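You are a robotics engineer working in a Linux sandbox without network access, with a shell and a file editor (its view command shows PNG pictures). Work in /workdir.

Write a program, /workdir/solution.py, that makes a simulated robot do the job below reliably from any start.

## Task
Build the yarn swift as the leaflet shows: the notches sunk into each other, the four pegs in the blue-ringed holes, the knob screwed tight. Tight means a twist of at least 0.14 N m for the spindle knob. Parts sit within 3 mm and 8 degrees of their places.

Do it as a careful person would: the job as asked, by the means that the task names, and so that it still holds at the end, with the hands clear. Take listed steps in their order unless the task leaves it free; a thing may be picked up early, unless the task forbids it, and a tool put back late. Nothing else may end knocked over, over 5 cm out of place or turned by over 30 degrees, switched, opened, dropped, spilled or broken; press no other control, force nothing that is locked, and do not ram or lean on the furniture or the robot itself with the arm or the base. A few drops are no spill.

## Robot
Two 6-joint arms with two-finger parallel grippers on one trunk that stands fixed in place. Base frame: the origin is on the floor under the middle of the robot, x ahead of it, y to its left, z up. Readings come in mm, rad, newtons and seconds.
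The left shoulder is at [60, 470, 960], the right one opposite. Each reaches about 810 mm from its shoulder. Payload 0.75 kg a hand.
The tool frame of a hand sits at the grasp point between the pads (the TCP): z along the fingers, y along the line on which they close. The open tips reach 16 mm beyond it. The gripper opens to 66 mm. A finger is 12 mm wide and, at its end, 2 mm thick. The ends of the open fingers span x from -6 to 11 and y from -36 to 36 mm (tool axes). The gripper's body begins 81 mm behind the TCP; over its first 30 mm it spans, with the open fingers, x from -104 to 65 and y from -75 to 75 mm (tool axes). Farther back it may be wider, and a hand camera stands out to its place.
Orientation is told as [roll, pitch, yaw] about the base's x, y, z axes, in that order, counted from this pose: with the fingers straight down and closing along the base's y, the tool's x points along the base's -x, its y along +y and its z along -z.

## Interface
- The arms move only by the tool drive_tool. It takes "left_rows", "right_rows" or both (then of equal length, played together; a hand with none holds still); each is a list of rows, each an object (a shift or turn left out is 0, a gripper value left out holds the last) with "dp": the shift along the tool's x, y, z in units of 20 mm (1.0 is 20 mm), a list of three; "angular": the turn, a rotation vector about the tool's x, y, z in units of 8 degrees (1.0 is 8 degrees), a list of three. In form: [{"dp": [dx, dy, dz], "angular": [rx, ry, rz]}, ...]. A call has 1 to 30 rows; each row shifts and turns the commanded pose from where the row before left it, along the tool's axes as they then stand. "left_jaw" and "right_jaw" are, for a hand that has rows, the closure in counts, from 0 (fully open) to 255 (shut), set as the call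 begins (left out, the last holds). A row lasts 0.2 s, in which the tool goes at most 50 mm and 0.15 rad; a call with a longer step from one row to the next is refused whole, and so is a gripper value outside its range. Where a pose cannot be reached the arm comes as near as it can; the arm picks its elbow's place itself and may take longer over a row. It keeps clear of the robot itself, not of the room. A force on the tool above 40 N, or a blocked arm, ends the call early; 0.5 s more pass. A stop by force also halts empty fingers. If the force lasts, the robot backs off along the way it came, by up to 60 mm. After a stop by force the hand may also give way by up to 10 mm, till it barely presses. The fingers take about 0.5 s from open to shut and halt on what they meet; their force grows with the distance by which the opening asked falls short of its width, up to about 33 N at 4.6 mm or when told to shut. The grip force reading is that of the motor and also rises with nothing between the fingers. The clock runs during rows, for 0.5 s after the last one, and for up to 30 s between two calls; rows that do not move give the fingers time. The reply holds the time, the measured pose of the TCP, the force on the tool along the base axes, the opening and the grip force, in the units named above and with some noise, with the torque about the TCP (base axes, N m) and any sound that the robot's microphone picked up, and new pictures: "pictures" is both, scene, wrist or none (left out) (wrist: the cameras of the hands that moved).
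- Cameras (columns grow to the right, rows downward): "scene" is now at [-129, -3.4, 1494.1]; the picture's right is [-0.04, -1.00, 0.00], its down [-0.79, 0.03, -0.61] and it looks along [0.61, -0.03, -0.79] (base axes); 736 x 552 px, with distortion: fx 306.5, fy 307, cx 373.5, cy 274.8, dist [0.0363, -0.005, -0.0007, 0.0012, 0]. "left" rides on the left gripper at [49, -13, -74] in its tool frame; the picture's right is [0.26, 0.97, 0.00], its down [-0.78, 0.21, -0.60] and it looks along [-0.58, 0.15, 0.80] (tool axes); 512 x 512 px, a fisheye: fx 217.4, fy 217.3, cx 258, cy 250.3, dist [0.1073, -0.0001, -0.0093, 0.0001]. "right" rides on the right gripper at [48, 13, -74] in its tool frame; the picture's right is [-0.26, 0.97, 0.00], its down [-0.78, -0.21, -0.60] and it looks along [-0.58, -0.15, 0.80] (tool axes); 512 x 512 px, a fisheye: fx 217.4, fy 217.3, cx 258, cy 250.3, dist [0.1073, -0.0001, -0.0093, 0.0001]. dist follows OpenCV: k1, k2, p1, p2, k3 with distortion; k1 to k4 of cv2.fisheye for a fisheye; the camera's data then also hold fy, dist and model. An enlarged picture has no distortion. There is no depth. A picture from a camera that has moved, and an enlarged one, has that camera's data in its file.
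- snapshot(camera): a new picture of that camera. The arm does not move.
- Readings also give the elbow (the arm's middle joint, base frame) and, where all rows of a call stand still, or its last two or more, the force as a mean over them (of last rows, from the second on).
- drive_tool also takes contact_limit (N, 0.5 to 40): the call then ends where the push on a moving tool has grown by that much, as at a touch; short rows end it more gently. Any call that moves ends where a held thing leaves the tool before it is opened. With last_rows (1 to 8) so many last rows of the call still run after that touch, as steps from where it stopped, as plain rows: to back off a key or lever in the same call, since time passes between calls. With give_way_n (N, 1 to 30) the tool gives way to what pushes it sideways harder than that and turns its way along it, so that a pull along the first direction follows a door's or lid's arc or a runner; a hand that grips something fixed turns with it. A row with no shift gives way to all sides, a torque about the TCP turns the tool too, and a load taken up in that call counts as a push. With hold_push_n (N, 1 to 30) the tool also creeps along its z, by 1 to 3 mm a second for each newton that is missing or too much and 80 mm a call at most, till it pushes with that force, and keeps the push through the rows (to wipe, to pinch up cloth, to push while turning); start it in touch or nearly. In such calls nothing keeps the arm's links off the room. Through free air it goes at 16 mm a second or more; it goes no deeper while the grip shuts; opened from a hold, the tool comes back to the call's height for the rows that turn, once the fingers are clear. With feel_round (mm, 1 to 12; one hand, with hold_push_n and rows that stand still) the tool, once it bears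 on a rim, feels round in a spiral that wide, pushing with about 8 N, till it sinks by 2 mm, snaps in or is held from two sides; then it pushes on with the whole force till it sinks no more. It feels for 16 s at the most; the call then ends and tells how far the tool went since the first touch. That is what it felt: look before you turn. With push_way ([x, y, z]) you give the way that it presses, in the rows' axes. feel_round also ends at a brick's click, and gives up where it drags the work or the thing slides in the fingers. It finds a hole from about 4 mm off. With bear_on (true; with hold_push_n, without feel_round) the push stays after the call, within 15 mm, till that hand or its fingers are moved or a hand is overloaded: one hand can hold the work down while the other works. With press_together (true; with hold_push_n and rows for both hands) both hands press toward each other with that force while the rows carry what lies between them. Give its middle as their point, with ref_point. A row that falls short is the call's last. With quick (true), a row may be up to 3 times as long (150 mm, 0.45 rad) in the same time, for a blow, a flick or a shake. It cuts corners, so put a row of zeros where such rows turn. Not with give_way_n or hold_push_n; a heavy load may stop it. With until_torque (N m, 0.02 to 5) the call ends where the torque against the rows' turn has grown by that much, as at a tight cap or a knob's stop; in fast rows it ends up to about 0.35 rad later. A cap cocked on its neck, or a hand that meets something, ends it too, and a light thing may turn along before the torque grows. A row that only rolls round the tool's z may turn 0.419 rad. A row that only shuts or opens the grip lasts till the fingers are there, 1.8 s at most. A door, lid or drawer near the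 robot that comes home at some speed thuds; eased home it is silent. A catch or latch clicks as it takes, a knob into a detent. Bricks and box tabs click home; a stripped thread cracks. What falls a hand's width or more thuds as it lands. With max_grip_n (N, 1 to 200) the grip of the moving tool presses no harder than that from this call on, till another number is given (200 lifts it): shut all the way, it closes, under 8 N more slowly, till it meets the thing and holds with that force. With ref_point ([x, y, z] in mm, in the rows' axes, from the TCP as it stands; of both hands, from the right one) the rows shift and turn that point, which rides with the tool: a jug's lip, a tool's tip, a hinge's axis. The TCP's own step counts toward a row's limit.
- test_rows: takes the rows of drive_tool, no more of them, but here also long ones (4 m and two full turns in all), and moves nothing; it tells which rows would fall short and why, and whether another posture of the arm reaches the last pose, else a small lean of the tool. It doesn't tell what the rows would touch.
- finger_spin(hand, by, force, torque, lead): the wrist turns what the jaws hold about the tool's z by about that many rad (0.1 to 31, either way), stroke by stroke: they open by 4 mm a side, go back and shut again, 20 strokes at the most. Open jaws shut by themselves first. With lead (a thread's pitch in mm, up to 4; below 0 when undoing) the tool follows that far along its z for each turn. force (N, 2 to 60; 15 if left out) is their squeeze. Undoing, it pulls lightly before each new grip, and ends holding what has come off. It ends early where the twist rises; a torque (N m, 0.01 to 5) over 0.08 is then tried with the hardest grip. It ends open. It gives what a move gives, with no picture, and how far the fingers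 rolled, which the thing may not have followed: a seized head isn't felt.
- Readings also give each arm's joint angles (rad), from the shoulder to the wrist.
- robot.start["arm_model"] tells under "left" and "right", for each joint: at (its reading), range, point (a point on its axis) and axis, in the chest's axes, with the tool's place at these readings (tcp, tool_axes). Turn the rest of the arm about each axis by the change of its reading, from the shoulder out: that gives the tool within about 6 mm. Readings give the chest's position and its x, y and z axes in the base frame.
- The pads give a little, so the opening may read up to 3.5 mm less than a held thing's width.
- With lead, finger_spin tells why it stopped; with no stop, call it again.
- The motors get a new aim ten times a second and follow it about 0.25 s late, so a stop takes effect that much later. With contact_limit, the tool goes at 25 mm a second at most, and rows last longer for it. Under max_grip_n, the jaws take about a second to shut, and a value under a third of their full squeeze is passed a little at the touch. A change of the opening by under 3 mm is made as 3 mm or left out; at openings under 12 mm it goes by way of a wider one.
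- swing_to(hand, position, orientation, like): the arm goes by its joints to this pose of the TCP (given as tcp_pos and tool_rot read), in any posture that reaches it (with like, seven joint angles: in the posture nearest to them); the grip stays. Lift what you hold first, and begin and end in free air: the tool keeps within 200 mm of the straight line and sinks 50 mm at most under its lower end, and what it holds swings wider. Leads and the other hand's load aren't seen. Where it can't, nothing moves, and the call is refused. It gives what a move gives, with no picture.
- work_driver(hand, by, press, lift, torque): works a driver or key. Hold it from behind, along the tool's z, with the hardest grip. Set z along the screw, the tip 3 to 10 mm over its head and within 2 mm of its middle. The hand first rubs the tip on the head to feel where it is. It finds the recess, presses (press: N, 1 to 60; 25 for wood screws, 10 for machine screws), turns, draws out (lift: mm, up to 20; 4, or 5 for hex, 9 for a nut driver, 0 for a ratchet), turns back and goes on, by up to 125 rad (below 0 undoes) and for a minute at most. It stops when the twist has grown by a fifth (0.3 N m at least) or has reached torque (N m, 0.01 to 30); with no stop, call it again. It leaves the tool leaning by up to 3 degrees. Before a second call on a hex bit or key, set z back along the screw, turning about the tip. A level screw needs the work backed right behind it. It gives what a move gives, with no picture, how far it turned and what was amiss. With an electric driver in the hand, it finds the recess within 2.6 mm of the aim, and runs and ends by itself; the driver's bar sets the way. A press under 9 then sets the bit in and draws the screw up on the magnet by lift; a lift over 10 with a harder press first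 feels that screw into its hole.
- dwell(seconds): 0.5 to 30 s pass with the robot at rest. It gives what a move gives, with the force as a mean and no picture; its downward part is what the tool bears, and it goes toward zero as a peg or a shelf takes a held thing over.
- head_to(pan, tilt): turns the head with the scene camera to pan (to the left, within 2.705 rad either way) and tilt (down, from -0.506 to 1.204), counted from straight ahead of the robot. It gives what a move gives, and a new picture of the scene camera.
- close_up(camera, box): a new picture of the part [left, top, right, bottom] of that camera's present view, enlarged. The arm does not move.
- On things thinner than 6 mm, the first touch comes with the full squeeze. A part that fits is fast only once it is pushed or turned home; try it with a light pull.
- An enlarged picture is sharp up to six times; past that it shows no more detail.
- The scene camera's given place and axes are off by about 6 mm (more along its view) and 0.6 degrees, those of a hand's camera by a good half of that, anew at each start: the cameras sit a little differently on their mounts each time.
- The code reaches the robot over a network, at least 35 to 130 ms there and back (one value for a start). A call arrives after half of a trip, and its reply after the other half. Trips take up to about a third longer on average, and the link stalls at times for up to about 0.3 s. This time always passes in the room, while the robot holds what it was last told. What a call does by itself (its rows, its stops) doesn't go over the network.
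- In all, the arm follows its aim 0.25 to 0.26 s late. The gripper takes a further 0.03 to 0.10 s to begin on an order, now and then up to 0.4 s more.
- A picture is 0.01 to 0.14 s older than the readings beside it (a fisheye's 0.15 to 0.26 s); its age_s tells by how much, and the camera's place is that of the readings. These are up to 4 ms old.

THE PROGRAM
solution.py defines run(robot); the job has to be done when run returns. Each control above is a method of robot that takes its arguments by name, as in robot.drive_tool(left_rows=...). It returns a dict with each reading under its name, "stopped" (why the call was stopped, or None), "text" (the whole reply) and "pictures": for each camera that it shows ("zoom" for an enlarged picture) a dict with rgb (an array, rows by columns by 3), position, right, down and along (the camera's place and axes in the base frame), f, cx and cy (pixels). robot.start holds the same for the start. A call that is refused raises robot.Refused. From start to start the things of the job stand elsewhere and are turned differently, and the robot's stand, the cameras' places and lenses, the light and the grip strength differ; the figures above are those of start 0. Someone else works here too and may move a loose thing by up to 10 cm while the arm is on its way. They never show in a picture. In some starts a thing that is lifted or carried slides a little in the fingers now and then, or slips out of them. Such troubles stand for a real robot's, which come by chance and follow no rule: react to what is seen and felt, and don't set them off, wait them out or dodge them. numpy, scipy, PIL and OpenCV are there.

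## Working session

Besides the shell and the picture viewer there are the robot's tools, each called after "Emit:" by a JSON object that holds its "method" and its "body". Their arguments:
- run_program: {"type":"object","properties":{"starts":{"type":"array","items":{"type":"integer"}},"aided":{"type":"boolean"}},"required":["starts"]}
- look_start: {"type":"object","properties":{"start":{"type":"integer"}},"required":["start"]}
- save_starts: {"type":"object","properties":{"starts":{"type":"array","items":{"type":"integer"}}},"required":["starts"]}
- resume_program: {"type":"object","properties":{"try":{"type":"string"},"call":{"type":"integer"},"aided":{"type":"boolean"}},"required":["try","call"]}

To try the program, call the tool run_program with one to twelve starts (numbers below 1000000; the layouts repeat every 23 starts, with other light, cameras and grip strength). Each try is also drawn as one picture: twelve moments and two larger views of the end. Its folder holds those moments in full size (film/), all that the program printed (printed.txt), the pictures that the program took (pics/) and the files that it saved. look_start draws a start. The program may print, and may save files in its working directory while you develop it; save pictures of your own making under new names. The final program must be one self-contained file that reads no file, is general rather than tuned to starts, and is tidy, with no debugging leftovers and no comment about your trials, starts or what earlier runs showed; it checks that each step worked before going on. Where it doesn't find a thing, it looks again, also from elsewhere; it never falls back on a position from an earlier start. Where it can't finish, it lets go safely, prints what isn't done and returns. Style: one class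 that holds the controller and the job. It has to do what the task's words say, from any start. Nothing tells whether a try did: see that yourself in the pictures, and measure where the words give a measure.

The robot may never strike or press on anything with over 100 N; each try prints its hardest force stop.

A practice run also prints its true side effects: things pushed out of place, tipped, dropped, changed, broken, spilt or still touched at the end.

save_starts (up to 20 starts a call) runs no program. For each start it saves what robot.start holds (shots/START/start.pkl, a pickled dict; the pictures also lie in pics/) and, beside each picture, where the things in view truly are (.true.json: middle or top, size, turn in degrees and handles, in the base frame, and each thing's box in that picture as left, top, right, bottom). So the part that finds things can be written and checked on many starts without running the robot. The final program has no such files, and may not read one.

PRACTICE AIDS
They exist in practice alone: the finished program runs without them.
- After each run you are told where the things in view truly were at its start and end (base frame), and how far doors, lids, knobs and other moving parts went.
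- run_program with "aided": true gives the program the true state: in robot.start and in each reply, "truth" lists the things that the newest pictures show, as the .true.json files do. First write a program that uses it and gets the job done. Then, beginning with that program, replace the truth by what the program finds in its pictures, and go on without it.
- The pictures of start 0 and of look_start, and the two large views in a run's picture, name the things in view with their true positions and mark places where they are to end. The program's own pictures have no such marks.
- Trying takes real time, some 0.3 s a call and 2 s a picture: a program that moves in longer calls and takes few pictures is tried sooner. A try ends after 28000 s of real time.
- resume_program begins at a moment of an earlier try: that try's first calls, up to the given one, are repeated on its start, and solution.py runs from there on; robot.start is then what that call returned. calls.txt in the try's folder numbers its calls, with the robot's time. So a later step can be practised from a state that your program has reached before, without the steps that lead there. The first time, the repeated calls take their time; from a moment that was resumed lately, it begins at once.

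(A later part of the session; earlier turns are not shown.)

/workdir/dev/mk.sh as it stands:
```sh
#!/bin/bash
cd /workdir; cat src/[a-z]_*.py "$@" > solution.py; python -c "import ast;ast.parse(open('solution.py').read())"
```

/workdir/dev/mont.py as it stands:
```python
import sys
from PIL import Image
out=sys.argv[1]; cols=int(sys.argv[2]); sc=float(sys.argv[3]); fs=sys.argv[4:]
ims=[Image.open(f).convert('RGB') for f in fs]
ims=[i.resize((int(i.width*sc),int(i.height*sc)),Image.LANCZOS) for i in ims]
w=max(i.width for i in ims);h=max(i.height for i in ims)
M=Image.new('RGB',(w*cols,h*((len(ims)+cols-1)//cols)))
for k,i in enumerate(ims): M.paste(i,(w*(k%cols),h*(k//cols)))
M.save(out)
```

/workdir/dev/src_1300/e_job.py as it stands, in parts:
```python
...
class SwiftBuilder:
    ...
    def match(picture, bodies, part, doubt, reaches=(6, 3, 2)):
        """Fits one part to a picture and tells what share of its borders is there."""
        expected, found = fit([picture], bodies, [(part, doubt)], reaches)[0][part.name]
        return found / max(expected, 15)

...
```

```bash
cd /workdir && grep -n "" runs/044_start23/out.txt | sed -n '1,150p' | grep -vE "travel|  gap" | cut -d: -f2- | cut -c1-190 | head -110
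```

```text
[158] STEP lower arm t 358.9
[158] SETBACK Setback('the lower arm is not to be seen')
[158] RECOVER
[160]   move [0.7 -0.5 6.5 -0.5 -0.3 0.4] F [4 -7 -1] gap 12.0
[166]   locate lower arm long foot [0.04 278.00] [-0.2 0.1 -16.6 -0.2 0.2 34.2] at [410 -14 773]
[166]   locate lower arm None [0.58 122.00] [19.6 -1.9 0.0 -0.0 -0.0 -0.4] at [455 57 740]
[166]   locate lower arm None [0.72 187.00] [15.2 -1.2 0.2 0.2 0.1 -0.4] at [436 54 760]
[166] SURVEY missing set() cpu 3
[166] STEP lower arm t 372.6
[166] TAKE lower arm left cost 2.5 at [0 0 12] z [0.21 -0.00 -0.98] cpu 3
[169] look left hand [0.2 0.2 0.2 0.0 -0.0 0.0] | lower arm 0.70 [-0.4 0.1 0.8 0.1 -0.0 -0.1] 
[170]   move [-0.3 0.1 1.7 0.0 0.3 -0.1] F [1 -0 1] gap 39.1
[171] look left hand [0.0 -0.0 -0.1 0.0 -0.0 0.0] | lower arm 0.75 [-0.1 -0.1 0.1 -0.0 0.0 0.0] 
[172]   move [1.0 0.3 -0.9 0.1 -0.1 -0.0] F [0 -1 1] gap 39.1
[174]   move [0.3 0.0 -3.1 -0.0 -0.1 -0.1] F [0 -2 -3] gap 29.5
[175] look left hand [-0.0 0.0 0.0 -0.0 -0.0 -0.0] | lower arm 0.75 [0.3 0.1 -0.3 0.2 -0.0 -0.1] 
[177] look left hand [0.0 -0.1 -0.2 0.1 0.0 0.0] | long foot 0.98 [0.0 0.4 -0.0 -0.0 -0.0 -0.0] | lower arm 0.68 [0.0 0.2 -1.4 0.6 -0.2 0.0] 
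[178]   move [0.4 1.5 -0.5 0.2 0.0 0.2] F [2 -2 -1] gap 29.5 h [0.8 1.4 43.5]
[179] look left hand [-0.0 0.2 -0.0 -0.0 -0.0 -0.0] | lower arm 0.69 [-0.0 0.0 0.0 0.2 -0.0 0.0] 
[180]   move [-0.5 1.4 -1.0 0.2 0.1 0.3] F [4 -7 -1] gap 29.5 h [-0.1 1.5 43.0]
[181]   move [-0.4 0.6 -2.4 -0.1 0.1 0.1] F [-1 2 0] gap 29.5 h [-0.3 0.6 41.6]
[182]   move [0.4 -0.6 0.4 -0.3 -0.0 0.2] F [-4 6 -2] gap 29.5 h [0.2 -0.8 44.4]
[183]   move [-0.5 0.3 -0.4 0.1 0.1 0.1] F [-2 2 -0] gap 29.5 h [-0.5 0.4 35.0]
[184]   move [-0.3 -0.5 1.0 -0.2 0.1 -0.1] F [-0 -1 0] gap 29.5 h [-0.5 -0.5 27.0]
[185]   move [0.3 -1.2 0.5 -0.2 0.1 -0.1] F [0 -1 -0] gap 29.5 h [-0.1 -1.3 18.5]
[186]   move [0.1 -1.1 1.4 -0.2 0.1 -0.1] F [-0 -1 -0] gap 29.5 h [-0.2 -1.2 5.9]
[187]   move [0.2 -1.3 3.4 -0.3 0.1 -0.1] F [-0 1 3] gap 29.5 h [-0.2 -1.4 1.4]
[187] LOWERED 12 calls
[187] RELEASE lower arm [-0.2 -1.4 1.4 -0.3 0.1 -0.1]
[189]   move [0.8 -0.5 5.4 -0.6 -0.5 0.0] F [0 0 -1] gap 42.6
[190] look left hand [-0.2 -0.2 0.3 0.0 0.0 0.0] | long foot 0.99 [0.7 -1.2 0.0 -0.0 -0.0 0.2] | lower arm 0.57 [-0.1 -0.2 0.0 0.1 0.3 0.3] 
[190]   locate lower arm long foot [0.64 309.00] [-0.2 0.0 1.3 0.0 1.2 -0.0] at [410 -15 791]
[190] STEP upper arm t 417.7
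[190] TAKE upper arm left cost 2.3 at [-0 -0 15] z [-0.21 0.00 -0.98] cpu 5
[193] look left hand [0.2 0.0 0.6 0.0 -0.1 -0.0] | upper arm 1.00 [0.3 0.7 0.0 -0.0 -0.0 -0.0] | lower arm 0.00 [0.0 0.0 0.0 0.0 0.0 0.0] 
[194]   move [2.3 0.9 0.6 -0.0 -0.0 -0.1] F [-0 -0 1] gap 54.6
[195]   move [1.5 0.4 -0.4 0.1 0.0 -0.3] F [4 -0 -2] gap 54.6
[196]   move [-0.3 -0.3 0.5 -0.0 -0.0 -0.2] F [4 -0 -2] gap 54.6
[197] look left hand [0.0 0.0 0.1 0.0 -0.0 -0.0] | upper arm 1.00 [0.0 0.0 0.0 -0.0 -0.0 -0.0] | lower arm 0.00 [0.0 0.0 0.0 0.0 0.0 0.0] 
[198]   move [0.1 -0.1 -0.4 -0.0 -0.0 -0.0] F [-1 1 1] gap 54.6
[200]   move [-0.5 0.0 -1.9 0.0 0.5 -0.0] F [1 -0 -4] gap 29.7
[201] look left hand [0.0 0.0 0.0 0.0 0.0 0.0] | upper arm 1.00 [-1.0 -0.0 -0.3 -0.2 0.4 0.0] | lower arm 0.00 [0.0 0.0 0.0 0.0 0.0 0.0] 
[203] look left hand [0.0 -0.0 0.3 -0.2 -0.1 0.0] | long foot 0.85 [0.5 0.4 0.0 -0.0 0.0 -0.4] | upper arm 0.96 [0.0 0.0 0.0 0.1 0.0 -0.0] | lower arm 0.51 [-0.1 -0.2 0.0 0.0 0.5 1.1] 
[204]   move [-1.7 -0.3 -0.6 -0.0 -0.3 0.0] F [-0 -1 -0] gap 29.7 h [0.1 1.6 34.4]
[205] look left hand [0.1 -0.1 -0.0 -0.1 0.1 0.0] | upper arm 0.96 [0.0 0.0 -0.0 0.0 0.0 -0.0] | lower arm 0.64 [-0.2 -0.1 -0.0 0.0 0.7 -0.4] 
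[206]   move [0.6 1.0 -0.5 -0.1 0.1 0.5] F [-4 4 -0] gap 29.7 h [0.8 -0.8 34.6]
[207]   move [0.7 1.1 -0.5 -0.1 0.0 0.3] F [-4 4 -1] gap 29.7 h [0.9 -1.0 34.6]
[208]   move [0.4 0.3 0.5 -0.1 0.0 0.2] F [-3 5 -2] gap 29.7 h [0.2 -0.5 35.5]
[209]   move [-0.1 1.6 -1.9 0.4 0.3 -0.1] F [-3 2 -0] gap 29.7 h [1.8 -0.3 24.7]
[210]   move [-0.2 0.9 1.3 0.2 0.2 -0.0] F [-0 -0 -0] gap 29.7 h [1.0 0.0 16.9]
[211]   move [-0.2 0.9 2.0 0.3 0.3 0.1] F [-1 3 3] gap 29.7 h [1.1 0.0 12.0]
[211] LOWERED 10 calls
[211] RELEASE upper arm [1.1 0.0 12.0 0.2 -0.3 0.1]
[213]   move [0.2 -0.2 2.7 -0.2 -0.2 -0.1] F [2 -1 -2] gap 41.7
[215]   move [0.6 0.0 1.2 0.1 0.0 0.2] F [1 -0 1] gap 18.8
[216]   move [2.3 -2.7 12.2 -0.8 -0.6 0.0] F [-1 1 14] gap 19.0
[217]   move [2.5 -3.7 15.3 -1.2 -0.6 -0.1] F [-3 6 14] gap 18.9
[217] PRESSED 8.2
[218]   move [0.3 0.2 1.6 -0.1 0.1 -0.1] F [1 -1 -2] gap 18.8
[219] look left hand [-0.0 -0.0 0.0 -0.0 -0.0 0.0] | long foot 0.88 [-0.0 0.4 -0.0 -0.0 0.0 0.2] | lower arm 0.65 [-0.1 -0.0 -0.0 0.1 0.3 0.9] 
[219]   locate upper arm lower arm [0.99 201.00] [0.1 -0.1 9.2 -0.2 0.6 -0.2] at [411 -15 799]
[219] SETBACK Setback('the upper arm does not sit in its place')
[219] RECOVER
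[225]   locate lower arm long foot [0.86 489.00] [-0.7 0.1 -0.3 -0.2 0.2 -0.0] at [410 -15 790]
[225] SURVEY missing set() cpu 7
[225] STEP upper arm t 478.4
[225] TAKE upper arm right cost 5.4 at [-0 -0 15] z [0.42 -0.00 -0.91] cpu 7
[228] look right hand [-0.8 -0.1 0.5 -0.2 -0.1 0.0] | long foot 0.77 [1.0 -1.1 0.0 -0.0 0.0 0.0] | lower arm 0.49 [0.0 -0.2 0.0 0.0 0.3 -0.4] 
[229]   move [0.9 -1.2 -0.2 -0.2 -0.2 0.1] F [0 0 1] gap 39.3
[230]   move [0.9 0.7 3.1 0.2 0.2 -0.1] F [-1 -1 -0] gap 39.3
[231]   move [-0.9 -1.6 -2.0 -0.1 0.2 -0.0] F [0 0 -1] gap 39.3
[232]   move [-1.2 -1.6 -2.0 -0.1 0.3 0.1] F [-2 -2 -1] gap 39.3
[233] look right hand [0.2 -0.1 0.1 -0.2 0.0 -0.1] | long foot 0.73 [-0.4 0.1 -0.0 -0.0 0.0 -0.0] | lower arm 0.61 [-0.2 -0.1 -0.0 0.0 0.6 -0.1] 
[234]   move [-1.0 -0.2 3.6 0.2 0.0 0.1] F [-3 -4 4] gap 39.5
[235]   move [-0.2 0.8 3.6 0.4 -0.1 -0.1] F [-4 -4 6] gap 39.8
[236]   move [0.1 1.1 3.6 0.3 0.1 -0.3] F [-4 -2 5] gap 39.5
[237]   move [0.1 1.3 3.5 0.3 0.0 -0.2] F [0 -0 8] gap 39.8
[239]   move [-1.9 -2.5 -8.0 -0.8 0.6 0.2] F [0 2 -3] gap 29.5
[240] look right hand [0.4 0.2 0.2 -0.1 -0.0 0.0] | upper arm 0.89 [0.1 0.2 0.1 0.5 0.3 -0.5] | lower arm 0.64 [-0.1 -0.2 0.0 0.0 0.3 -0.6] 
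[242] look right hand [-0.1 -0.1 -0.1 0.0 -0.0 -0.0] | long foot 0.60 [0.1 -0.6 -0.0 -0.0 -0.0 0.1] | upper arm 0.88 [-0.0 -0.0 -0.0 -0.2 -0.0 -0.0] | lower arm 0.61 [-0.0 -0.0 0.0 0.0 0.0 -
[243]   move [-1.3 -1.7 -4.4 -0.7 0.4 0.2] F [-0 -0 0] gap 29.5 h [-1.5 1.9 30.5]
[244] look right hand [0.0 0.0 -0.1 -0.0 -0.0 0.0] | upper arm 0.88 [0.0 0.0 0.0 0.0 0.0 0.0] | lower arm 0.64 [-0.1 -0.1 0.0 0.0 0.1 -0.0] 
[245]   move [1.1 -0.3 0.2 0.2 -0.3 0.0] F [4 5 -2] gap 29.5 h [-0.6 -1.1 35.2]
[246]   move [0.2 -1.0 -1.5 -0.2 -0.1 0.1] F [-3 -3 -1] gap 29.5 h [-1.1 0.1 33.5]
[247]   move [0.3 -0.0 2.2 -0.1 0.1 -0.0] F [-2 -2 -2] gap 29.5 h [-0.1 -0.2 37.2]
[248]   move [-1.0 -1.0 -0.7 0.1 0.0 0.1] F [1 1 0] gap 29.5 h [-0.7 1.2 27.5]
[249]   move [-0.8 -0.4 -1.6 -0.2 0.4 0.0] F [-1 -2 -1] gap 29.5 h [-0.2 1.0 16.9]
[250]   move [-1.0 0.0 -0.7 0.0 0.3 0.2] F [-0 1 1] gap 29.5 h [0.3 1.0 9.3]
[250] LOWERED 10 calls
[250] RELEASE upper arm [0.3 1.0 9.3 0.3 -0.1 0.2]
[252]   move [0.4 -0.1 0.6 -0.1 -0.1 -0.1] F [0 1 -2] gap 42.6
[254]   move [-0.4 1.3 3.9 0.4 0.1 -0.1] F [0 -0 5] gap 19.7
[255]   move [1.6 4.6 15.3 1.4 0.0 -0.6] F [-4 -4 16] gap 20.2
[255] PRESSED 8.9
[256]   move [-0.6 0.3 0.9 0.2 0.1 0.4] F [0 1 -2] gap 19.6
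[257] look right hand [0.0 0.0 0.0 0.0 0.0 0.0] | long foot 0.67 [0.0 0.0 0.0 0.0 0.0 0.0] | lower arm 0.65 [0.0 0.0 0.0 0.0 0.0 0.0] 
[257]   locate upper arm lower arm [0.88 310.00] [0.4 0.8 9.3 0.4 0.8 -1.3] at [409 -18 799]
[257] SETBACK Setback('the upper arm does not sit in its place')
[257] RECOVER
[258]   move [0.9 -0.1 -0.1 -0.1 -0.2 -0.3] F [-1 -0 -3] gap 19.6
[264]   locate lower arm long foot [0.72 488.00] [-0.3 0.4 -0.1 -0.5 0.0 -0.2] at [410 -18 790]
[264] SURVEY missing set() cpu 10
[264] STEP upper arm t 539.2
[264] TAKE upper arm right cost 5.4 at [-0 0 15] z [0.42 -0.00 -0.91] cpu 10
[267] look right hand [-0.1 -0.1 0.1 -0.0 -0.0 -0.0] | long foot 0.71 [0.7 -0.9 0.0 -0.0 0.0 -0.0] | lower arm 0.51 [-0.0 -0.1 0.0 0.0 0.3 -1.4] 
[268]   move [0.0 -2.7 0.5 -0.1 0.1 0.0] F [-1 0 1] gap 38.6
[269]   move [1.6 -0.6 -0.1 -0.1 0.1 0.2] F [-3 -4 0] gap 38.6
[270]   move [-0.0 0.1 1.0 -0.1 0.2 -0.2] F [4 3 -2] gap 38.6
[271] look right hand [0.1 -0.1 -0.0 -0.1 0.0 -0.0] | long foot 0.70 [-0.4 -0.1 -0.0 -0.0 0.0 0.0] | lower arm 0.64 [-0.2 -0.1 -0.1 0.0 0.6 -0.1] 
[272]   move [-0.0 0.7 3.5 0.3 -0.1 -0.0] F [-2 -2 4] gap 38.6
```

```bash
cd /workdir && python dev/mont.py /tmp/m.jpg 2 0.8 runs/044_start23/o169.jpg runs/044_start23/o190.jpg; grep -n "" runs/035_start23/calls.txt | sed -n '154,160p'; ls runs/035_start23/film
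```

```text
154:154 346.8 s drive_tool
155:155 346.9 s snapshot
156:156 353.9 s drive_tool
157:157 358.0 s drive_tool
158:158 358.9 s swing_to
159:159 360.3 s drive_tool
160:160 361.8 s drive_tool
00_0s.png
01_42s.png
02_81s.png
03_116s.png
04_148s.png
05_213s.png
06_269s.png
07_373s.png
08_470s.png
09_562s.png
10_727s.png
11_778s.png
```

View /tmp/m.jpg

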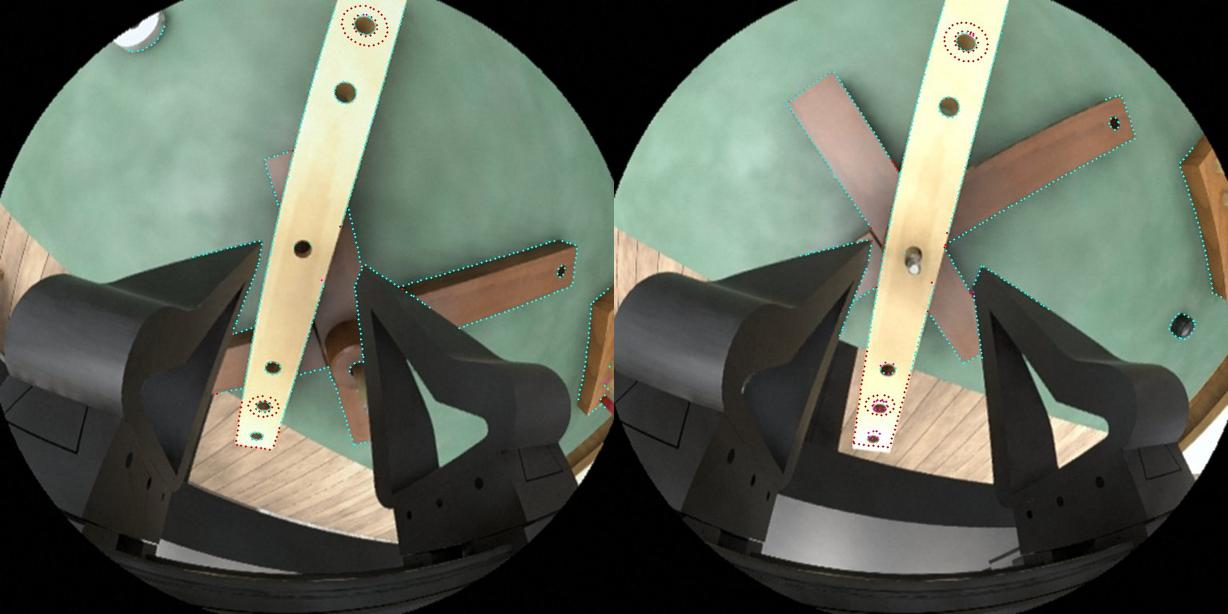

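```bash
cd /workdir && dev/mk.sh dev/exp.py && df -h /workdir | tail -1
```

```text
/dev/vda        252G  3.6G   78G   5% /
```

Emit:
{"method": "run_program", "body": {"starts": [93,94,95,96,97,98,99,101]}}

```text
start 93: the program ran to its end; ended at 908 s after 481 calls; force stops 0; side effects: none; picture: runs/045_start93/film.png
truly, at the start (base frame, mm): long swift foot middle [437.0, -93.0, 785.0], turned -14.0 degrees; short swift foot middle [452.0, 125.0, 750.0], turned -19.0 degrees; tall spacer middle [605.0, -222.0, 755.0], turned -146.0 degrees; lower swift arm middle [490.0, 446.0, 749.0], turned 125.0 degrees; upper swift arm middle [506.0, 270.0, 749.0], turned 1.0 degrees; nylon washer middle [367.0, -406.0, 745.0], turned 141.0 degrees; skein peg middle [601.0, -315.0, 802.0], turned -96.0 degrees; skein peg middle [597.0, -358.0, 802.0], turned -96.0 degrees; skein peg middle [593.0, -401.0, 802.0], turned -96.0 degrees; skein peg middle [588.0, -444.0, 802.0], turned -96.0 degrees; yarn guide post middle [584.0, -486.0, 810.0], turned -96.0 degrees; spindle knob middle [451.0, -378.0, 751.0], turned 118.0 degrees
truly, at the end (base frame, mm): long swift foot middle [378.0, -63.0, 785.0], turned -83.0 degrees; short swift foot middle [373.0, -24.0, 750.0], turned 7.0 degrees; lower swift arm middle [374.0, -24.0, 799.0], turned -37.0 degrees; upper swift arm middle [374.0, -24.0, 799.0], turned 53.0 degrees; nylon washer middle [374.0, -23.0, 813.0], turned 60.0 degrees; skein peg middle [462.0, -89.0, 847.0], turned -129.0 degrees; skein peg middle [286.0, 41.0, 847.0], turned 65.0 degrees; skein peg middle [440.0, 63.0, 847.0], turned 51.0 degrees; skein peg middle [307.0, -111.0, 847.0], turned -16.0 degrees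; yarn guide post middle [395.0, -204.0, 806.0], turned 108.0 degrees; spindle knob middle [374.0, -23.0, 830.0], turned -55.0 degrees
short foot: the short foot has slipped out of the fingers
peg 1: the peg 1 does not sit in its place
post: the eye of the post is turned
The swift is built.

start 94: the program ran to its end; ended at 819 s after 419 calls; force stops 0; side effects: none; picture: runs/045_start94/film.png
truly, at the start (base frame, mm): long swift foot middle [491.0, -63.0, 785.0], turned 71.0 degrees; short swift foot middle [443.0, 202.0, 750.0], turned -2.0 degrees; tall spacer middle [314.0, -446.0, 755.0], turned -122.0 degrees; lower swift arm middle [482.0, 313.0, 749.0], turned -12.0 degrees; upper swift arm middle [499.0, 464.0, 749.0], turned -1.0 degrees; nylon washer middle [370.0, -101.0, 745.0], turned 27.0 degrees; skein peg middle [498.0, -355.0, 802.0], turned -105.0 degrees; skein peg middle [487.0, -397.0, 802.0], turned -105.0 degrees; skein peg middle [476.0, -438.0, 802.0], turned -105.0 degrees; skein peg middle [465.0, -480.0, 802.0], turned -105.0 degrees; yarn guide post middle [454.0, -521.0, 810.0], turned -105.0 degrees; spindle knob middle [599.0, -351.0, 751.0], turned -156.0 degrees; peg block middle [476.0, -438.0, 752.0], turned -105.0 degrees
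truly, at the end (base frame, mm): long swift foot middle [365.0, -42.0, 785.0], turned -98.0 degrees; short swift foot middle [371.0, -3.0, 750.0], turned 172.0 degrees; tall spacer middle [371.0, -3.0, 775.0], turned 139.0 degrees; lower swift arm middle [371.0, -3.0, 799.0], turned -55.0 degrees; upper swift arm middle [371.0, -4.0, 799.0], turned 35.0 degrees; nylon washer middle [371.0, -3.0, 813.0], turned 38.0 degrees; skein peg middle [308.0, 85.0, 849.0], turned 36.0 degrees; skein peg middle [434.0, -93.0, 847.0], turned 124.0 degrees; skein peg middle [459.0, 60.0, 849.0], turned 38.0 degrees; skein peg middle [281.0, -68.0, 847.0], turned 127.0 degrees; yarn guide post middle [344.0, -183.0, 806.0], turned -98.0 degrees; spindle knob middle [371.0, -3.0, 830.0], turned -98.0 degrees; peg block middle [474.0, -438.0, 752.0], turned -105.0 degrees
lower arm: the lower arm is not where it was
The swift is built.

start 95: the program ran to its end; ended at 753 s after 396 calls; force stops 0; side effects: none; picture: runs/045_start95/film.png
truly, at the start (base frame, mm): long swift foot middle [378.0, 71.0, 785.0], turned -109.0 degrees; short swift foot middle [414.0, 293.0, 750.0], turned -1.0 degrees; tall spacer middle [381.0, -306.0, 755.0], turned -40.0 degrees; lower swift arm middle [461.0, 376.0, 749.0], turned 169.0 degrees; upper swift arm middle [512.0, 553.0, 749.0], turned -178.0 degrees; nylon washer middle [618.0, 38.0, 745.0], turned -12.0 degrees; skein peg middle [485.0, -154.0, 802.0], turned -96.0 degrees; skein peg middle [481.0, -197.0, 802.0], turned -96.0 degrees; skein peg middle [476.0, -239.0, 802.0], turned -96.0 degrees; skein peg middle [471.0, -282.0, 802.0], turned -96.0 degrees; yarn guide post middle [466.0, -325.0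, 810.0], turned -96.0 degrees; spindle knob middle [345.0, -371.0, 751.0], turned -32.0 degrees; peg block middle [476.0, -239.0, 752.0], turned -96.0 degrees
truly, at the end (base frame, mm): long swift foot middle [367.0, -37.0, 785.0], turned -96.0 degrees; short swift foot middle [371.0, 3.0, 750.0], turned 173.0 degrees; tall spacer middle [371.0, 4.0, 775.0], turned 15.0 degrees; lower swift arm middle [372.0, 3.0, 799.0], turned 126.0 degrees; upper swift arm middle [372.0, 2.0, 799.0], turned -144.0 degrees; nylon washer middle [372.0, 3.0, 813.0], turned 15.0 degrees; skein peg middle [307.0, 91.0, 847.0], turned 35.0 degrees; skein peg middle [437.0, -86.0, 847.0], turned -52.0 degrees; skein peg middle [459.0, 66.0, 847.0], turned 37.0 degrees; skein peg middle [283.0, -63.0, 847.0], turned -51.0 degrees; yarn guide post middle [351.0, -178.0, 806.0], turned -98.0 degrees; spindle knob middle [372.0, 3.0, 830.0], turned 42.0 degrees
The swift is built.

start 96: the program ran to its end; ended at 956 s after 482 calls; force stops 0; side effects: none; picture: runs/045_start96/film.png
truly, at the start (base frame, mm): long swift foot middle [459.0, 68.0, 785.0], turned -99.0 degrees; short swift foot middle [555.0, -6.0, 750.0], turned -91.0 degrees; tall spacer middle [339.0, -359.0, 755.0], turned -54.0 degrees; lower swift arm middle [492.0, 419.0, 749.0], turned 173.0 degrees; upper swift arm middle [519.0, 289.0, 749.0], turned -2.0 degrees; nylon washer middle [528.0, -353.0, 745.0], turned 16.0 degrees; skein peg middle [625.0, -260.0, 802.0], turned -82.0 degrees; skein peg middle [631.0, -303.0, 802.0], turned -82.0 degrees; skein peg middle [637.0, -345.0, 802.0], turned -82.0 degrees; skein peg middle [643.0, -388.0, 802.0], turned -82.0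 degrees; yarn guide post middle [649.0, -431.0, 810.0], turned -82.0 degrees; spindle knob middle [351.0, -213.0, 751.0], turned 109.0 degrees
truly, at the end (base frame, mm): long swift foot middle [426.0, -100.0, 785.0], turned -63.0 degrees; short swift foot middle [408.0, -64.0, 750.0], turned 27.0 degrees; tall spacer middle [408.0, -64.0, 775.0], turned 7.0 degrees; lower swift arm middle [408.0, -64.0, 799.0], turned -20.0 degrees; upper swift arm middle [408.0, -64.0, 799.0], turned 69.0 degrees; nylon washer middle [408.0, -64.0, 813.0], turned -55.0 degrees; skein peg middle [509.0, -102.0, 848.0], turned -21.0 degrees; skein peg middle [304.0, -27.0, 847.0], turned 71.0 degrees; skein peg middle [446.0, 39.0, 848.0], turned 56.0 degrees; skein peg middle [369.0, -166.0, 847.0], turned -109.0 degrees; yarn guide post middle [490.0, -227.0, 806.0], turned 117.0 degrees; spindle knob middle [408.0, -64.0, 830.0], turned 150.0 degrees
upper arm: the upper arm has slipped out of the fingers
peg 3: the peg 3 does not sit in its place
The swift is built.

start 97: the program ran to its end; ended at 908 s after 447 calls; force stops 0; side effects: none; picture: runs/045_start97/film.png
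truly, at the start (base frame, mm): long swift foot middle [582.0, 237.0, 785.0], turned -171.0 degrees; short swift foot middle [425.0, 29.0, 750.0], turned 77.0 degrees; tall spacer middle [354.0, -373.0, 755.0], turned -103.0 degrees; lower swift arm middle [447.0, 459.0, 749.0], turned -177.0 degrees; upper swift arm middle [635.0, 361.0, 749.0], turned 178.0 degrees; nylon washer middle [592.0, 101.0, 745.0], turned -98.0 degrees; skein peg middle [592.0, -230.0, 802.0], turned -105.0 degrees; skein peg middle [580.0, -271.0, 802.0], turned -105.0 degrees; skein peg middle [569.0, -313.0, 802.0], turned -105.0 degrees; skein peg middle [557.0, -354.0, 802.0], turned -105.0 degrees; yarn guide post middle [546.0, -395.0, 810.0], turned -105.0 degrees; spindle knob middle [608.0, -110.0, 751.0], turned -166.0 degrees
truly, at the end (base frame, mm): long swift foot middle [345.0, -25.0, 785.0], turned -108.0 degrees; short swift foot middle [358.0, 12.0, 750.0], turned 162.0 degrees; tall spacer middle [358.0, 12.0, 775.0], turned 149.0 degrees; lower swift arm middle [358.0, 12.0, 799.0], turned 118.0 degrees; upper swift arm middle [358.0, 12.0, 799.0], turned -153.0 degrees; nylon washer middle [358.0, 13.0, 813.0], turned 163.0 degrees; skein peg middle [408.0, -85.0, 847.0], turned -64.0 degrees; skein peg middle [307.0, 108.0, 847.0], turned 27.0 degrees; skein peg middle [454.0, 61.0, 847.0], turned 27.0 degrees; skein peg middle [260.0, -39.0, 847.0], turned -62.0 degrees; yarn guide post middle [301.0, -160.0, 806.0], turned -109.0 degrees; spindle knob middle [358.0, 13.0, 830.0], turned -49.0 degrees
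final check: the peg 2 has left its place
peg 2: the peg 2 is not where it was
peg 2: the peg 2 is not where it was
peg 2: the peg 2 is not where it was
peg 2: the peg 2 is not where it was
peg 2: the peg 2 is not where it was
peg 2: the peg 2 is not where it was
Not done: peg 2, final check

start 98: the program ran to its end; ended at 897 s after 492 calls; force stops 0; side effects: none; picture: runs/045_start98/film.png
truly, at the start (base frame, mm): long swift foot middle [429.0, -74.0, 785.0], turned -18.0 degrees; short swift foot middle [498.0, 34.0, 750.0], turned -3.0 degrees; tall spacer middle [291.0, -255.0, 755.0], turned 177.0 degrees; lower swift arm middle [548.0, 329.0, 749.0], turned -17.0 degrees; upper swift arm middle [431.0, 169.0, 749.0], turned -7.0 degrees; nylon washer middle [654.0, -590.0, 745.0], turned 134.0 degrees; skein peg middle [565.0, -302.0, 802.0], turned -109.0 degrees; skein peg middle [551.0, -343.0, 802.0], turned -109.0 degrees; skein peg middle [537.0, -384.0, 802.0], turned -109.0 degrees; skein peg middle [523.0, -424.0, 802.0], turned -109.0 degrees; yarn guide post middle [509.0, -465.0, 810.0], turned -109.0 degrees; spindle knob middle [346.0, -252.0, 751.0], turned -50.0 degrees; peg block middle [537.0, -384.0, 752.0], turned -109.0 degrees; swift leaflet middle [741.0, -92.0, 873.0], turned -89.0 degrees
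truly, at the end (base frame, mm): long swift foot middle [418.0, -35.0, 785.0], turned -13.0 degrees; short swift foot middle [378.0, -26.0, 750.0], turned -103.0 degrees; tall spacer middle [379.0, -25.0, 775.0], turned -3.0 degrees; lower swift arm middle [379.0, -26.0, 799.0], turned -151.0 degrees; upper swift arm middle [379.0, -26.0, 799.0], turned -62.0 degrees; nylon washer middle [379.0, -25.0, 813.0], turned -141.0 degrees; skein peg middle [475.0, 26.0, 847.0], turned 28.0 degrees; skein peg middle [283.0, -79.0, 848.0], turned -58.0 degrees; skein peg middle [327.0, 70.0, 847.0], turned 30.0 degrees; skein peg middle [432.0, -122.0, 847.0], turned -60.0 degrees; yarn guide post middle [556.0, -68.0, 806.0], turned 171.0 degrees; spindle knob middle [379.0, -26.0, 830.0], turned 60.0 degrees
long foot: the long foot has slipped out of the fingers
post: the eye of the post is turned
The swift is built.

start 99: the program ran to its end; ended at 934 s after 502 calls; force stops 0; side effects: none; picture: runs/045_start99/film.png
truly, at the start (base frame, mm): long swift foot middle [509.0, 69.0, 785.0], turned 79.0 degrees; short swift foot middle [347.0, 84.0, 750.0], turned -95.0 degrees; tall spacer middle [530.0, -566.0, 755.0], turned 23.0 degrees; lower swift arm middle [481.0, 336.0, 749.0], turned -5.0 degrees; upper swift arm middle [442.0, 268.0, 749.0], turned 1.0 degrees; nylon washer middle [529.0, -128.0, 745.0], turned -24.0 degrees; skein peg middle [543.0, -288.0, 802.0], turned -77.0 degrees; skein peg middle [553.0, -330.0, 802.0], turned -77.0 degrees; skein peg middle [562.0, -372.0, 802.0], turned -77.0 degrees; skein peg middle [572.0, -414.0, 802.0], turned -77.0 degrees; yarn guide post middle [582.0, -456.0, 810.0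], turned -77.0 degrees; spindle knob middle [595.0, -160.0, 751.0], turned 138.0 degrees; peg block middle [562.0, -372.0, 752.0], turned -77.0 degrees
truly, at the end (base frame, mm): long swift foot middle [422.0, -27.0, 785.0], turned -9.0 degrees; short swift foot middle [382.0, -21.0, 750.0], turned -100.0 degrees; lower swift arm middle [383.0, -20.0, 799.0], turned -146.0 degrees; upper swift arm middle [382.0, -20.0, 799.0], turned -55.0 degrees; nylon washer middle [382.0, -21.0, 813.0], turned -22.0 degrees; skein peg middle [473.0, 41.0, 847.0], turned 35.0 degrees; skein peg middle [292.0, -82.0, 847.0], turned -54.0 degrees; skein peg middle [446.0, -109.0, 847.0], turned -54.0 degrees; skein peg middle [319.0, 69.0, 847.0], turned 35.0 degrees; yarn guide post middle [562.0, -48.0, 806.0], turned -6.0 degrees; spindle knob middle [382.0, -21.0, 830.0], turned 164.0 degrees
upper arm: the washer is not where it was
The swift is built.

start 101: the program ran to its end; ended at 772 s after 341 calls; force stops 0; side effects: none; picture: runs/045_start101/film.png
truly, at the start (base frame, mm): long swift foot middle [409.0, -12.0, 785.0], turned -62.0 degrees; short swift foot middle [379.0, 274.0, 750.0], turned 172.0 degrees; tall spacer middle [365.0, -207.0, 755.0], turned 158.0 degrees; lower swift arm middle [324.0, 443.0, 749.0], turned 9.0 degrees; upper swift arm middle [377.0, 343.0, 749.0], turned 0.0 degrees; nylon washer middle [189.0, 25.0, 745.0], turned -109.0 degrees; skein peg middle [503.0, -207.0, 802.0], turned -68.0 degrees; skein peg middle [519.0, -247.0, 802.0], turned -68.0 degrees; skein peg middle [535.0, -287.0, 802.0], turned -68.0 degrees; skein peg middle [551.0, -327.0, 802.0], turned -68.0 degrees; yarn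 guide post middle [567.0, -367.0, 810.0], turned -68.0 degrees; spindle knob middle [313.0, -379.0, 751.0], turned -77.0 degrees; peg block middle [535.0, -287.0, 752.0], turned -68.0 degrees
truly, at the end (base frame, mm): long swift foot middle [384.0, -39.0, 785.0], turned -75.0 degrees; short swift foot middle [373.0, 0.0, 750.0], turned 15.0 degrees; lower swift arm middle [373.0, 0.0, 799.0], turned 150.0 degrees; upper swift arm middle [373.0, -1.0, 799.0], turned 59.0 degrees; skein peg middle [503.0, -207.0, 802.0], turned -68.0 degrees; skein peg middle [519.0, -247.0, 802.0], turned -68.0 degrees; skein peg middle [535.0, -287.0, 802.0], turned -68.0 degrees; skein peg middle [551.0, -327.0, 802.0], turned -68.0 degrees; yarn guide post middle [567.0, -367.0, 810.0], turned -68.0 degrees; spindle knob middle [313.0, -379.0, 751.0], turned -77.0 degrees
upper arm: the upper arm is not where it was
washer: the washer is not to be seen
washer: the washer is not to be seen
washer: the washer is not to be seen
washer: the washer is not to be seen
washer: the washer is not to be seen
washer: the washer is not to be seen
Not done: washer, knob, peg 1, peg 2, peg 3, peg 4, post, final check
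```

```bash
cd /workdir; cat > dev/brief.sh <<'E'
#!/bin/bash
grep -hE "STEP|SETBACK|SLIDE|TWIST|LOWERED|RELEASE|PRESSED|END|  locate (peg|post)" runs/$1/out.txt | awk '/STEP/{printf "\n%s %s %s %s:", $1,$3,$4,($4=="t"?"":"")} /LOWERED/{printf " L%s",$3} /TWIST/{printf " tw"} /SLIDE/{printf " sl"} /PRESSED/{printf " P%s",$3} /SETBACK/{printf " !!"} /RELEASE/{match($0,/\[[^]]*\]$/); split(substr($0,RSTART+1,RLENGTH-2),a," "); printf " R(%s %s %s)",a[1],a[2],a[3]} /locate/{match($0,/\[[0-9.]+ [0-9.]+\] \[[^]]*\]/); last=substr($0,RSTART,RLENGTH)} /END/{printf "\n%s\n",$0}'
E
chmod +x dev/brief.sh; dev/brief.sh 045_start94; awk '/STEP peg 1/{f=1} /STEP peg 2/{f=0} f' runs/045_start94/out.txt | cut -c1-200 | tail -24
```

```text
[0] overview t :
[29] long foot :
[64] short foot : L14 R(0.3 -1.8 15.7) P1.2
[96] spacer t : L20 R(-1.5 1.0 -0.1)
[131] lower arm : !!
[141] lower arm : L8 R(-1.2 0.8 0.6)
[161] upper arm : L6 R(0.2 -1.3 13.0) P0.5
[183] washer t : L10 R(-1.1 0.7 -1.5)
[207] knob t : L5
[294] peg 1 : L10 tw R(0.8 0.0 0.7)
[318] peg 2 : L8 tw R(-0.8 0.0 -0.7)
[340] peg 3 : L10 tw R(1.6 0.0 0.6)
[367] peg 4 : L8 tw R(-1.9 0.0 0.7)
[394] post t : L7 R(1.0 -1.4 1.2)
[413] final check :
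[419] END [] t 818.9 cpu 51 arms -136.5
[301]   gap  F [0 -1 2] gap 12.4
[302]   move [0.1 -0.0 0.6 0.0 0.1 -0.1] F [0 0 -2] gap 12.4
[303]   locate peg 1 right [0.68 85.00] [-4.2 0.8 -6.5 0.6 3.1 -0.0] at [490 -347 772]
[303] look right hand [0.1 0.1 0.1 -0.0 -0.0 0.0] | peg 1 0.93 [0.6 -0.2 0.1 -0.3 -0.8 -0.0] | lower arm 0.00 [0.0 0.0 0.0 0.0 0.0 0.0] 
[305] travel [-2.9 -1.3 -1.0 -0.3 -0.2 0.4] F [1 1 2] gap 12.4 h [2.0 -2.4 35.0]
[306]   locate peg 1 right [0.92 116.00] [0.0 -0.0 0.0 -0.0 0.1 -0.0] at [295 93 827]
[306] look right hand [0.4 -0.0 0.7 -0.0 -0.1 0.0] | long foot 1.00 [-0.1 -1.0 0.0 -0.0 -0.0 0.2] | peg 1 0.92 [-0.5 0.2 0.1 0.0 0.2 0.0] | lower arm 0.90 [0.0 -0.1 0.0 0.1 0.0 -0.3] 
[307]   move [0.3 -1.4 -0.3 -0.4 0.3 0.1] F [-2 -5 0] gap 12.4 h [1.8 0.3 19.7]
[308]   locate peg 1 right [0.88 121.00] [0.1 -0.0 0.0 -0.0 -0.0 0.0] at [296 93 812]
[308] look right hand [0.0 -0.0 0.0 0.0 -0.0 -0.0] | peg 1 0.88 [0.2 -0.1 -0.1 -0.1 -0.2 -0.0] | lower arm 0.93 [-0.0 -0.1 0.0 0.1 0.0 0.0] 
[309]   move [1.5 -0.7 -1.2 0.2 -0.1 -0.0] F [2 4 -2] gap 12.4 h [0.3 1.6 18.9]
[310]   move [-0.3 -0.1 -1.2 0.0 -0.2 -0.1] F [-0 -1 -2] gap 12.4 h [0.1 -0.2 18.9]
[311]   move [-0.6 -0.3 -1.9 -0.2 0.1 -0.1] F [-1 -3 1] gap 12.4 h [0.6 -0.6 10.9]
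[312]   move [0.4 0.5 1.0 -0.1 -0.1 -0.1] F [-1 1 1] gap 12.4 h [-0.5 0.4 2.9]
[313]   move [0.5 1.1 2.7 0.0 -0.1 -0.2] F [1 1 2] gap 12.4 h [-1.2 0.4 -3.4]
[313] LOWERED 10 calls
[314]   move [-0.9 -0.3 2.1 0.0 -0.1 0.2] F [3 5 -2] gap 12.4
[314] TWIST
[315]   move [-0.5 0.6 1.0 0.1 -0.1 0.1] F [-2 -4 0] gap 12.4
[315] RELEASE peg 1 [0.8 0.0 0.7 -0.1 0.1 135.2]
[316]   gap  F [-1 -4 0] gap 26.5
[317]   move [-0.4 -0.4 1.8 0.2 -0.0 -0.2] F [1 1 -2] gap 26.5
[318] look right hand [0.2 0.0 0.5 0.1 -0.0 -0.0] | long foot 0.97 [-0.2 -0.3 0.0 -0.0 0.0 -0.0] | lower arm 0.95 [-0.0 0.1 0.0 -0.0 -0.3 -0.2] 
[318]   locate peg 1 lower arm [0.99 77.00] [-0.4 -0.1 1.1 -0.6 0.0 -0.0] at [297 95 794]
```

```bash
cd /workdir && ls runs/045_start94 | grep -vE "^[ocs][0-9]+\.(jpg|pkl)"; ls runs/045_start94/film; for s in 93 94 95 96 97 98 99; do echo == $s; grep -E "locate (peg . (lower|upper) arm|post long)" runs/045_start$s/out.txt | sed -E 's/ +locate//; s/(lower|upper) arm|long foot//' | cut -c1-75 | paste - - | cut -c1-170; done
```

```text
calls.txt
film
film.png
out.txt
pics
printed.txt
solution.py
00_0s.png
01_41s.png
02_83s.png
03_113s.png
04_153s.png
05_224s.png
06_278s.png
07_372s.png
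08_467s.png
09_585s.png
10_816s.png
11_819s.png
== 93
[311] peg 1  [0.73 85.00] [-0.3 0.8 3.2 0.1 0.2 -0.0] at [467 -79 796]	[344] peg 1  [0.79 80.00] [-0.3 0.2 2.4 0.1 -0.1 0.0] at [465 -80 795]
[371] peg 2  [1.00 78.00] [-0.2 -0.3 -0.2 -0.0 0.0 0.0] at [294 56 793]	[394] peg 3  [0.99 88.00] [-0.0 0.4 -0.1 0.5 -0.1 0.0] at [445 77 793]
[419] peg 4  [1.00 81.00] [-0.2 0.4 0.2 0.4 0.2 0.0] at [316 -100 793]	[447] post  [1.00 79.00] [-0.4 0.1 1.1 0.2 0.7 0.0] at [404 -192 745]
[475] post  [1.00 64.00] [0.2 0.1 -0.3 0.0 0.3 -0.0] at [404 -192 744]	[481] post  [1.00 31.00] [0.1 -0.0 -3.0 -0.3 0.0 0.0] at [404 -192 741]
[481] peg 1  [0.98 51.00] [0.0 -0.0 0.2 -0.0 -0.1 -0.0] at [469 -76 793]	[481] peg 2  [1.00 30.00] [-0.1 -0.2 0.3 -0.1 0.2 0.0] at [292 54 793]
[481] peg 3  [1.00 52.00] [0.1 0.1 1.0 0.1 0.5 -0.0] at [446 76 794]	[481] peg 4  [1.00 38.00] [0.0 0.1 1.7 0.3 0.7 -0.0] at [314 -100 794]
== 94
[318] peg 1  [0.99 77.00] [-0.4 -0.1 1.1 -0.6 0.0 -0.0] at [297 95 794]	[340] peg 2  [0.94 77.00] [-0.1 -0.2 -0.2 -0.0 -0.1 0.0] at [427 -82 793]
[367] peg 3  [0.98 98.00] [-0.4 0.1 1.4 0.5 0.5 -0.0] at [451 73 794]	[394] peg 4  [0.78 78.00] [-0.1 0.0 0.1 0.2 0.2 0.0] at [273 -58 792]
[413] post  [1.00 55.00] [0.2 0.2 -0.6 -0.1 0.5 0.0] at [336 -173 743]	[419] post  [1.00 34.00] [-0.1 -0.0 -3.2 0.1 -0.0 0.0] at [337 -174 741]
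[419] peg 1  [1.00 47.00] [-0.6 -0.4 2.2 -0.2 0.7 0.0] at [298 95 795]	[419] peg 2  [0.98 51.00] [0.1 -0.1 0.4 0.3 -0.1 -0.0] at [426 -83 793]
[419] peg 3  [0.96 53.00] [-0.1 0.1 2.0 1.2 0.4 -0.0] at [451 71 795]	[419] peg 4  [1.00 26.00] [-0.0 0.1 1.0 0.1 -0.4 0.0] at [273 -59 793]
== 95
[299] peg 1  [1.00 73.00] [-0.1 -0.2 -0.6 0.4 -0.1 -0.0] at [292 85 792]	[322] peg 2  [0.95 73.00] [-0.1 -0.2 -0.2 -0.2 -0.0 0.0] at [430 -85 792]
[345] peg 3  [0.96 80.00] [-0.3 -0.3 0.3 0.6 0.7 0.0] at [448 69 793]	[368] peg 4  [0.96 75.00] [0.2 0.0 -0.4 -0.3 -0.4 0.0] at [271 -64 793]
[390] post  [1.00 67.00] [0.4 0.4 -0.5 -0.3 1.2 0.0] at [341 -180 743]	[396] post  [1.00 34.00] [-0.2 0.1 -2.2 -0.2 0.2 0.0] at [342 -181 742]
[396] peg 1  [1.00 49.00] [0.1 -0.3 0.1 -0.3 0.0 0.0] at [295 88 793]	[396] peg 2  [0.96 51.00] [0.1 0.0 0.6 0.0 0.3 -0.0] at [427 -88 793]
[396] peg 3  [0.98 52.00] [-0.3 -0.2 0.7 1.8 1.1 -0.0] at [449 65 793]	[396] peg 4  [1.00 37.00] [0.0 0.1 0.0 0.0 -0.2 0.0] at [272 -66 793]
== 96
[344] peg 1  [0.74 87.00] [0.0 0.6 2.5 -0.4 0.1 -0.0] at [504 -90 796]	[369] peg 2  [0.59 73.00] [-0.1 0.1 -0.3 0.0 -0.1 -0.0] at [295 -26 792]
[395] peg 3  [0.74 81.00] [0.8 0.1 3.1 0.2 0.5 0.0] at [436 44 796]	[427] peg 3  [1.00 82.00] [-0.0 0.1 0.8 0.7 -0.5 0.0] at [436 46 793]
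[451] peg 4  [0.97 77.00] [-0.3 0.0 0.3 0.2 0.5 0.0] at [361 -162 793]	[476] post  [1.00 56.00] [-0.4 -0.4 -1.1 0.2 -1.2 -0.0] at [481 -221 743]
[482] post  [1.00 33.00] [0.1 0.0 -2.5 -0.3 0.2 0.0] at [482 -221 741]	[482] peg 1  [0.96 50.00] [-0.1 -0.1 1.0 -0.6 0.5 0.0] at [502 -96 794]
[482] peg 2  [1.00 37.00] [-0.0 0.0 0.2 0.1 -0.0 0.0] at [296 -22 793]	[482] peg 3  [0.98 53.00] [-0.1 0.1 1.6 0.9 -0.3 0.0] at [439 44 794]
[482] peg 4  [0.96 54.00] [-0.4 0.5 1.1 0.2 0.7 -0.0] at [360 -162 794]	
== 97
[295] peg 1  [0.92 76.00] [0.1 -0.5 -0.4 -0.9 -0.2 0.0] at [412 -81 792]	[317] peg 2  [1.00 71.00] [0.0 -0.3 0.0 -0.7 -0.1 -0.0] at [311 115 793]
[342] peg 3  [0.99 98.00] [-0.3 -0.2 0.2 -1.0 0.4 0.0] at [459 69 793]	[366] peg 4  [1.00 72.00] [0.2 0.1 -0.2 0.0 -0.2 -0.0] at [264 -34 792]
[387] post  [1.00 60.00] [0.3 0.3 -0.1 -0.3 0.5 0.0] at [305 -155 744]	[393] post  [0.87 13.00] [-0.0 -0.0 -3.0 0.1 0.0 0.0] at [304 -156 741]
[393] peg 1  [1.00 53.00] [0.0 0.0 1.2 -1.7 -0.3 0.0] at [412 -80 794]	[393] peg 2  [1.00 28.00] [0.5 0.0 3.2 -1.1 1.0 0.0] at [308 114 796]
== 98
[356] peg 1  [1.00 77.00] [0.0 -0.1 -0.1 -0.1 -0.0 0.0] at [465 33 793]	[380] peg 2  [1.00 69.00] [-0.4 0.2 0.5 0.2 0.4 0.0] at [277 -81 794]
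[406] peg 3  [1.00 76.00] [0.1 -0.1 -0.1 -0.1 -0.1 -0.0] at [317 71 793]	[430] peg 4  [0.97 77.00] [0.0 -0.3 0.3 0.0 0.1 -0.0] at [424 -120 793]
[452] post  [1.00 48.00] [-0.2 -0.2 0.5 -0.5 0.4 0.0] at [549 -65 745]	[486] post  [1.00 55.00] [-0.1 -0.1 -0.3 -0.4 0.2 0.0] at [548 -66 744]
[492] post  [1.00 31.00] [0.1 -0.1 -2.1 -0.1 0.6 0.0] at [548 -66 742]	[492] peg 1  [0.98 51.00] [0.0 0.2 0.7 -0.1 0.5 -0.0] at [466 28 794]
[492] peg 2  [1.00 32.00] [-0.1 0.2 0.6 0.1 0.3 -0.0] at [275 -78 794]	[492] peg 3  [1.00 47.00] [-0.2 -0.0 0.6 0.2 0.2 0.0] at [318 72 793]
[492] peg 4  [1.00 53.00] [0.2 -0.1 0.9 -0.1 0.4 0.0] at [423 -120 794]	
== 99
[394] peg 1  [0.95 75.00] [-0.0 -0.2 0.1 0.0 0.1 0.0] at [471 40 793]	[421] peg 2  [1.00 77.00] [-0.2 0.3 -0.1 0.1 0.1 0.0] at [291 -86 793]
[445] peg 3  [0.96 81.00] [-0.2 0.0 0.1 0.4 0.4 0.0] at [443 -115 793]	[472] peg 4  [0.95 79.00] [0.0 -0.2 -0.0 -0.2 -0.0 0.0] at [318 66 793]
[496] post  [0.98 46.00] [-0.2 0.0 -0.7 0.4 -0.4 0.0] at [562 -52 743]	[502] post  [1.00 39.00] [-0.1 0.0 -2.0 0.1 -0.6 0.0] at [562 -52 742]
[502] peg 1  [0.96 52.00] [0.2 -0.4 1.3 0.7 0.2 0.0] at [472 38 794]	[502] peg 2  [1.00 37.00] [0.3 0.2 1.2 0.2 0.3 -0.0] at [291 -85 794]
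[502] peg 3  [1.00 48.00] [0.1 0.2 -0.4 0.3 0.2 -0.0] at [445 -113 792]	[502] peg 4  [1.00 49.00] [-0.2 -0.2 0.4 0.0 0.2 0.0] at [318 67 794]
```

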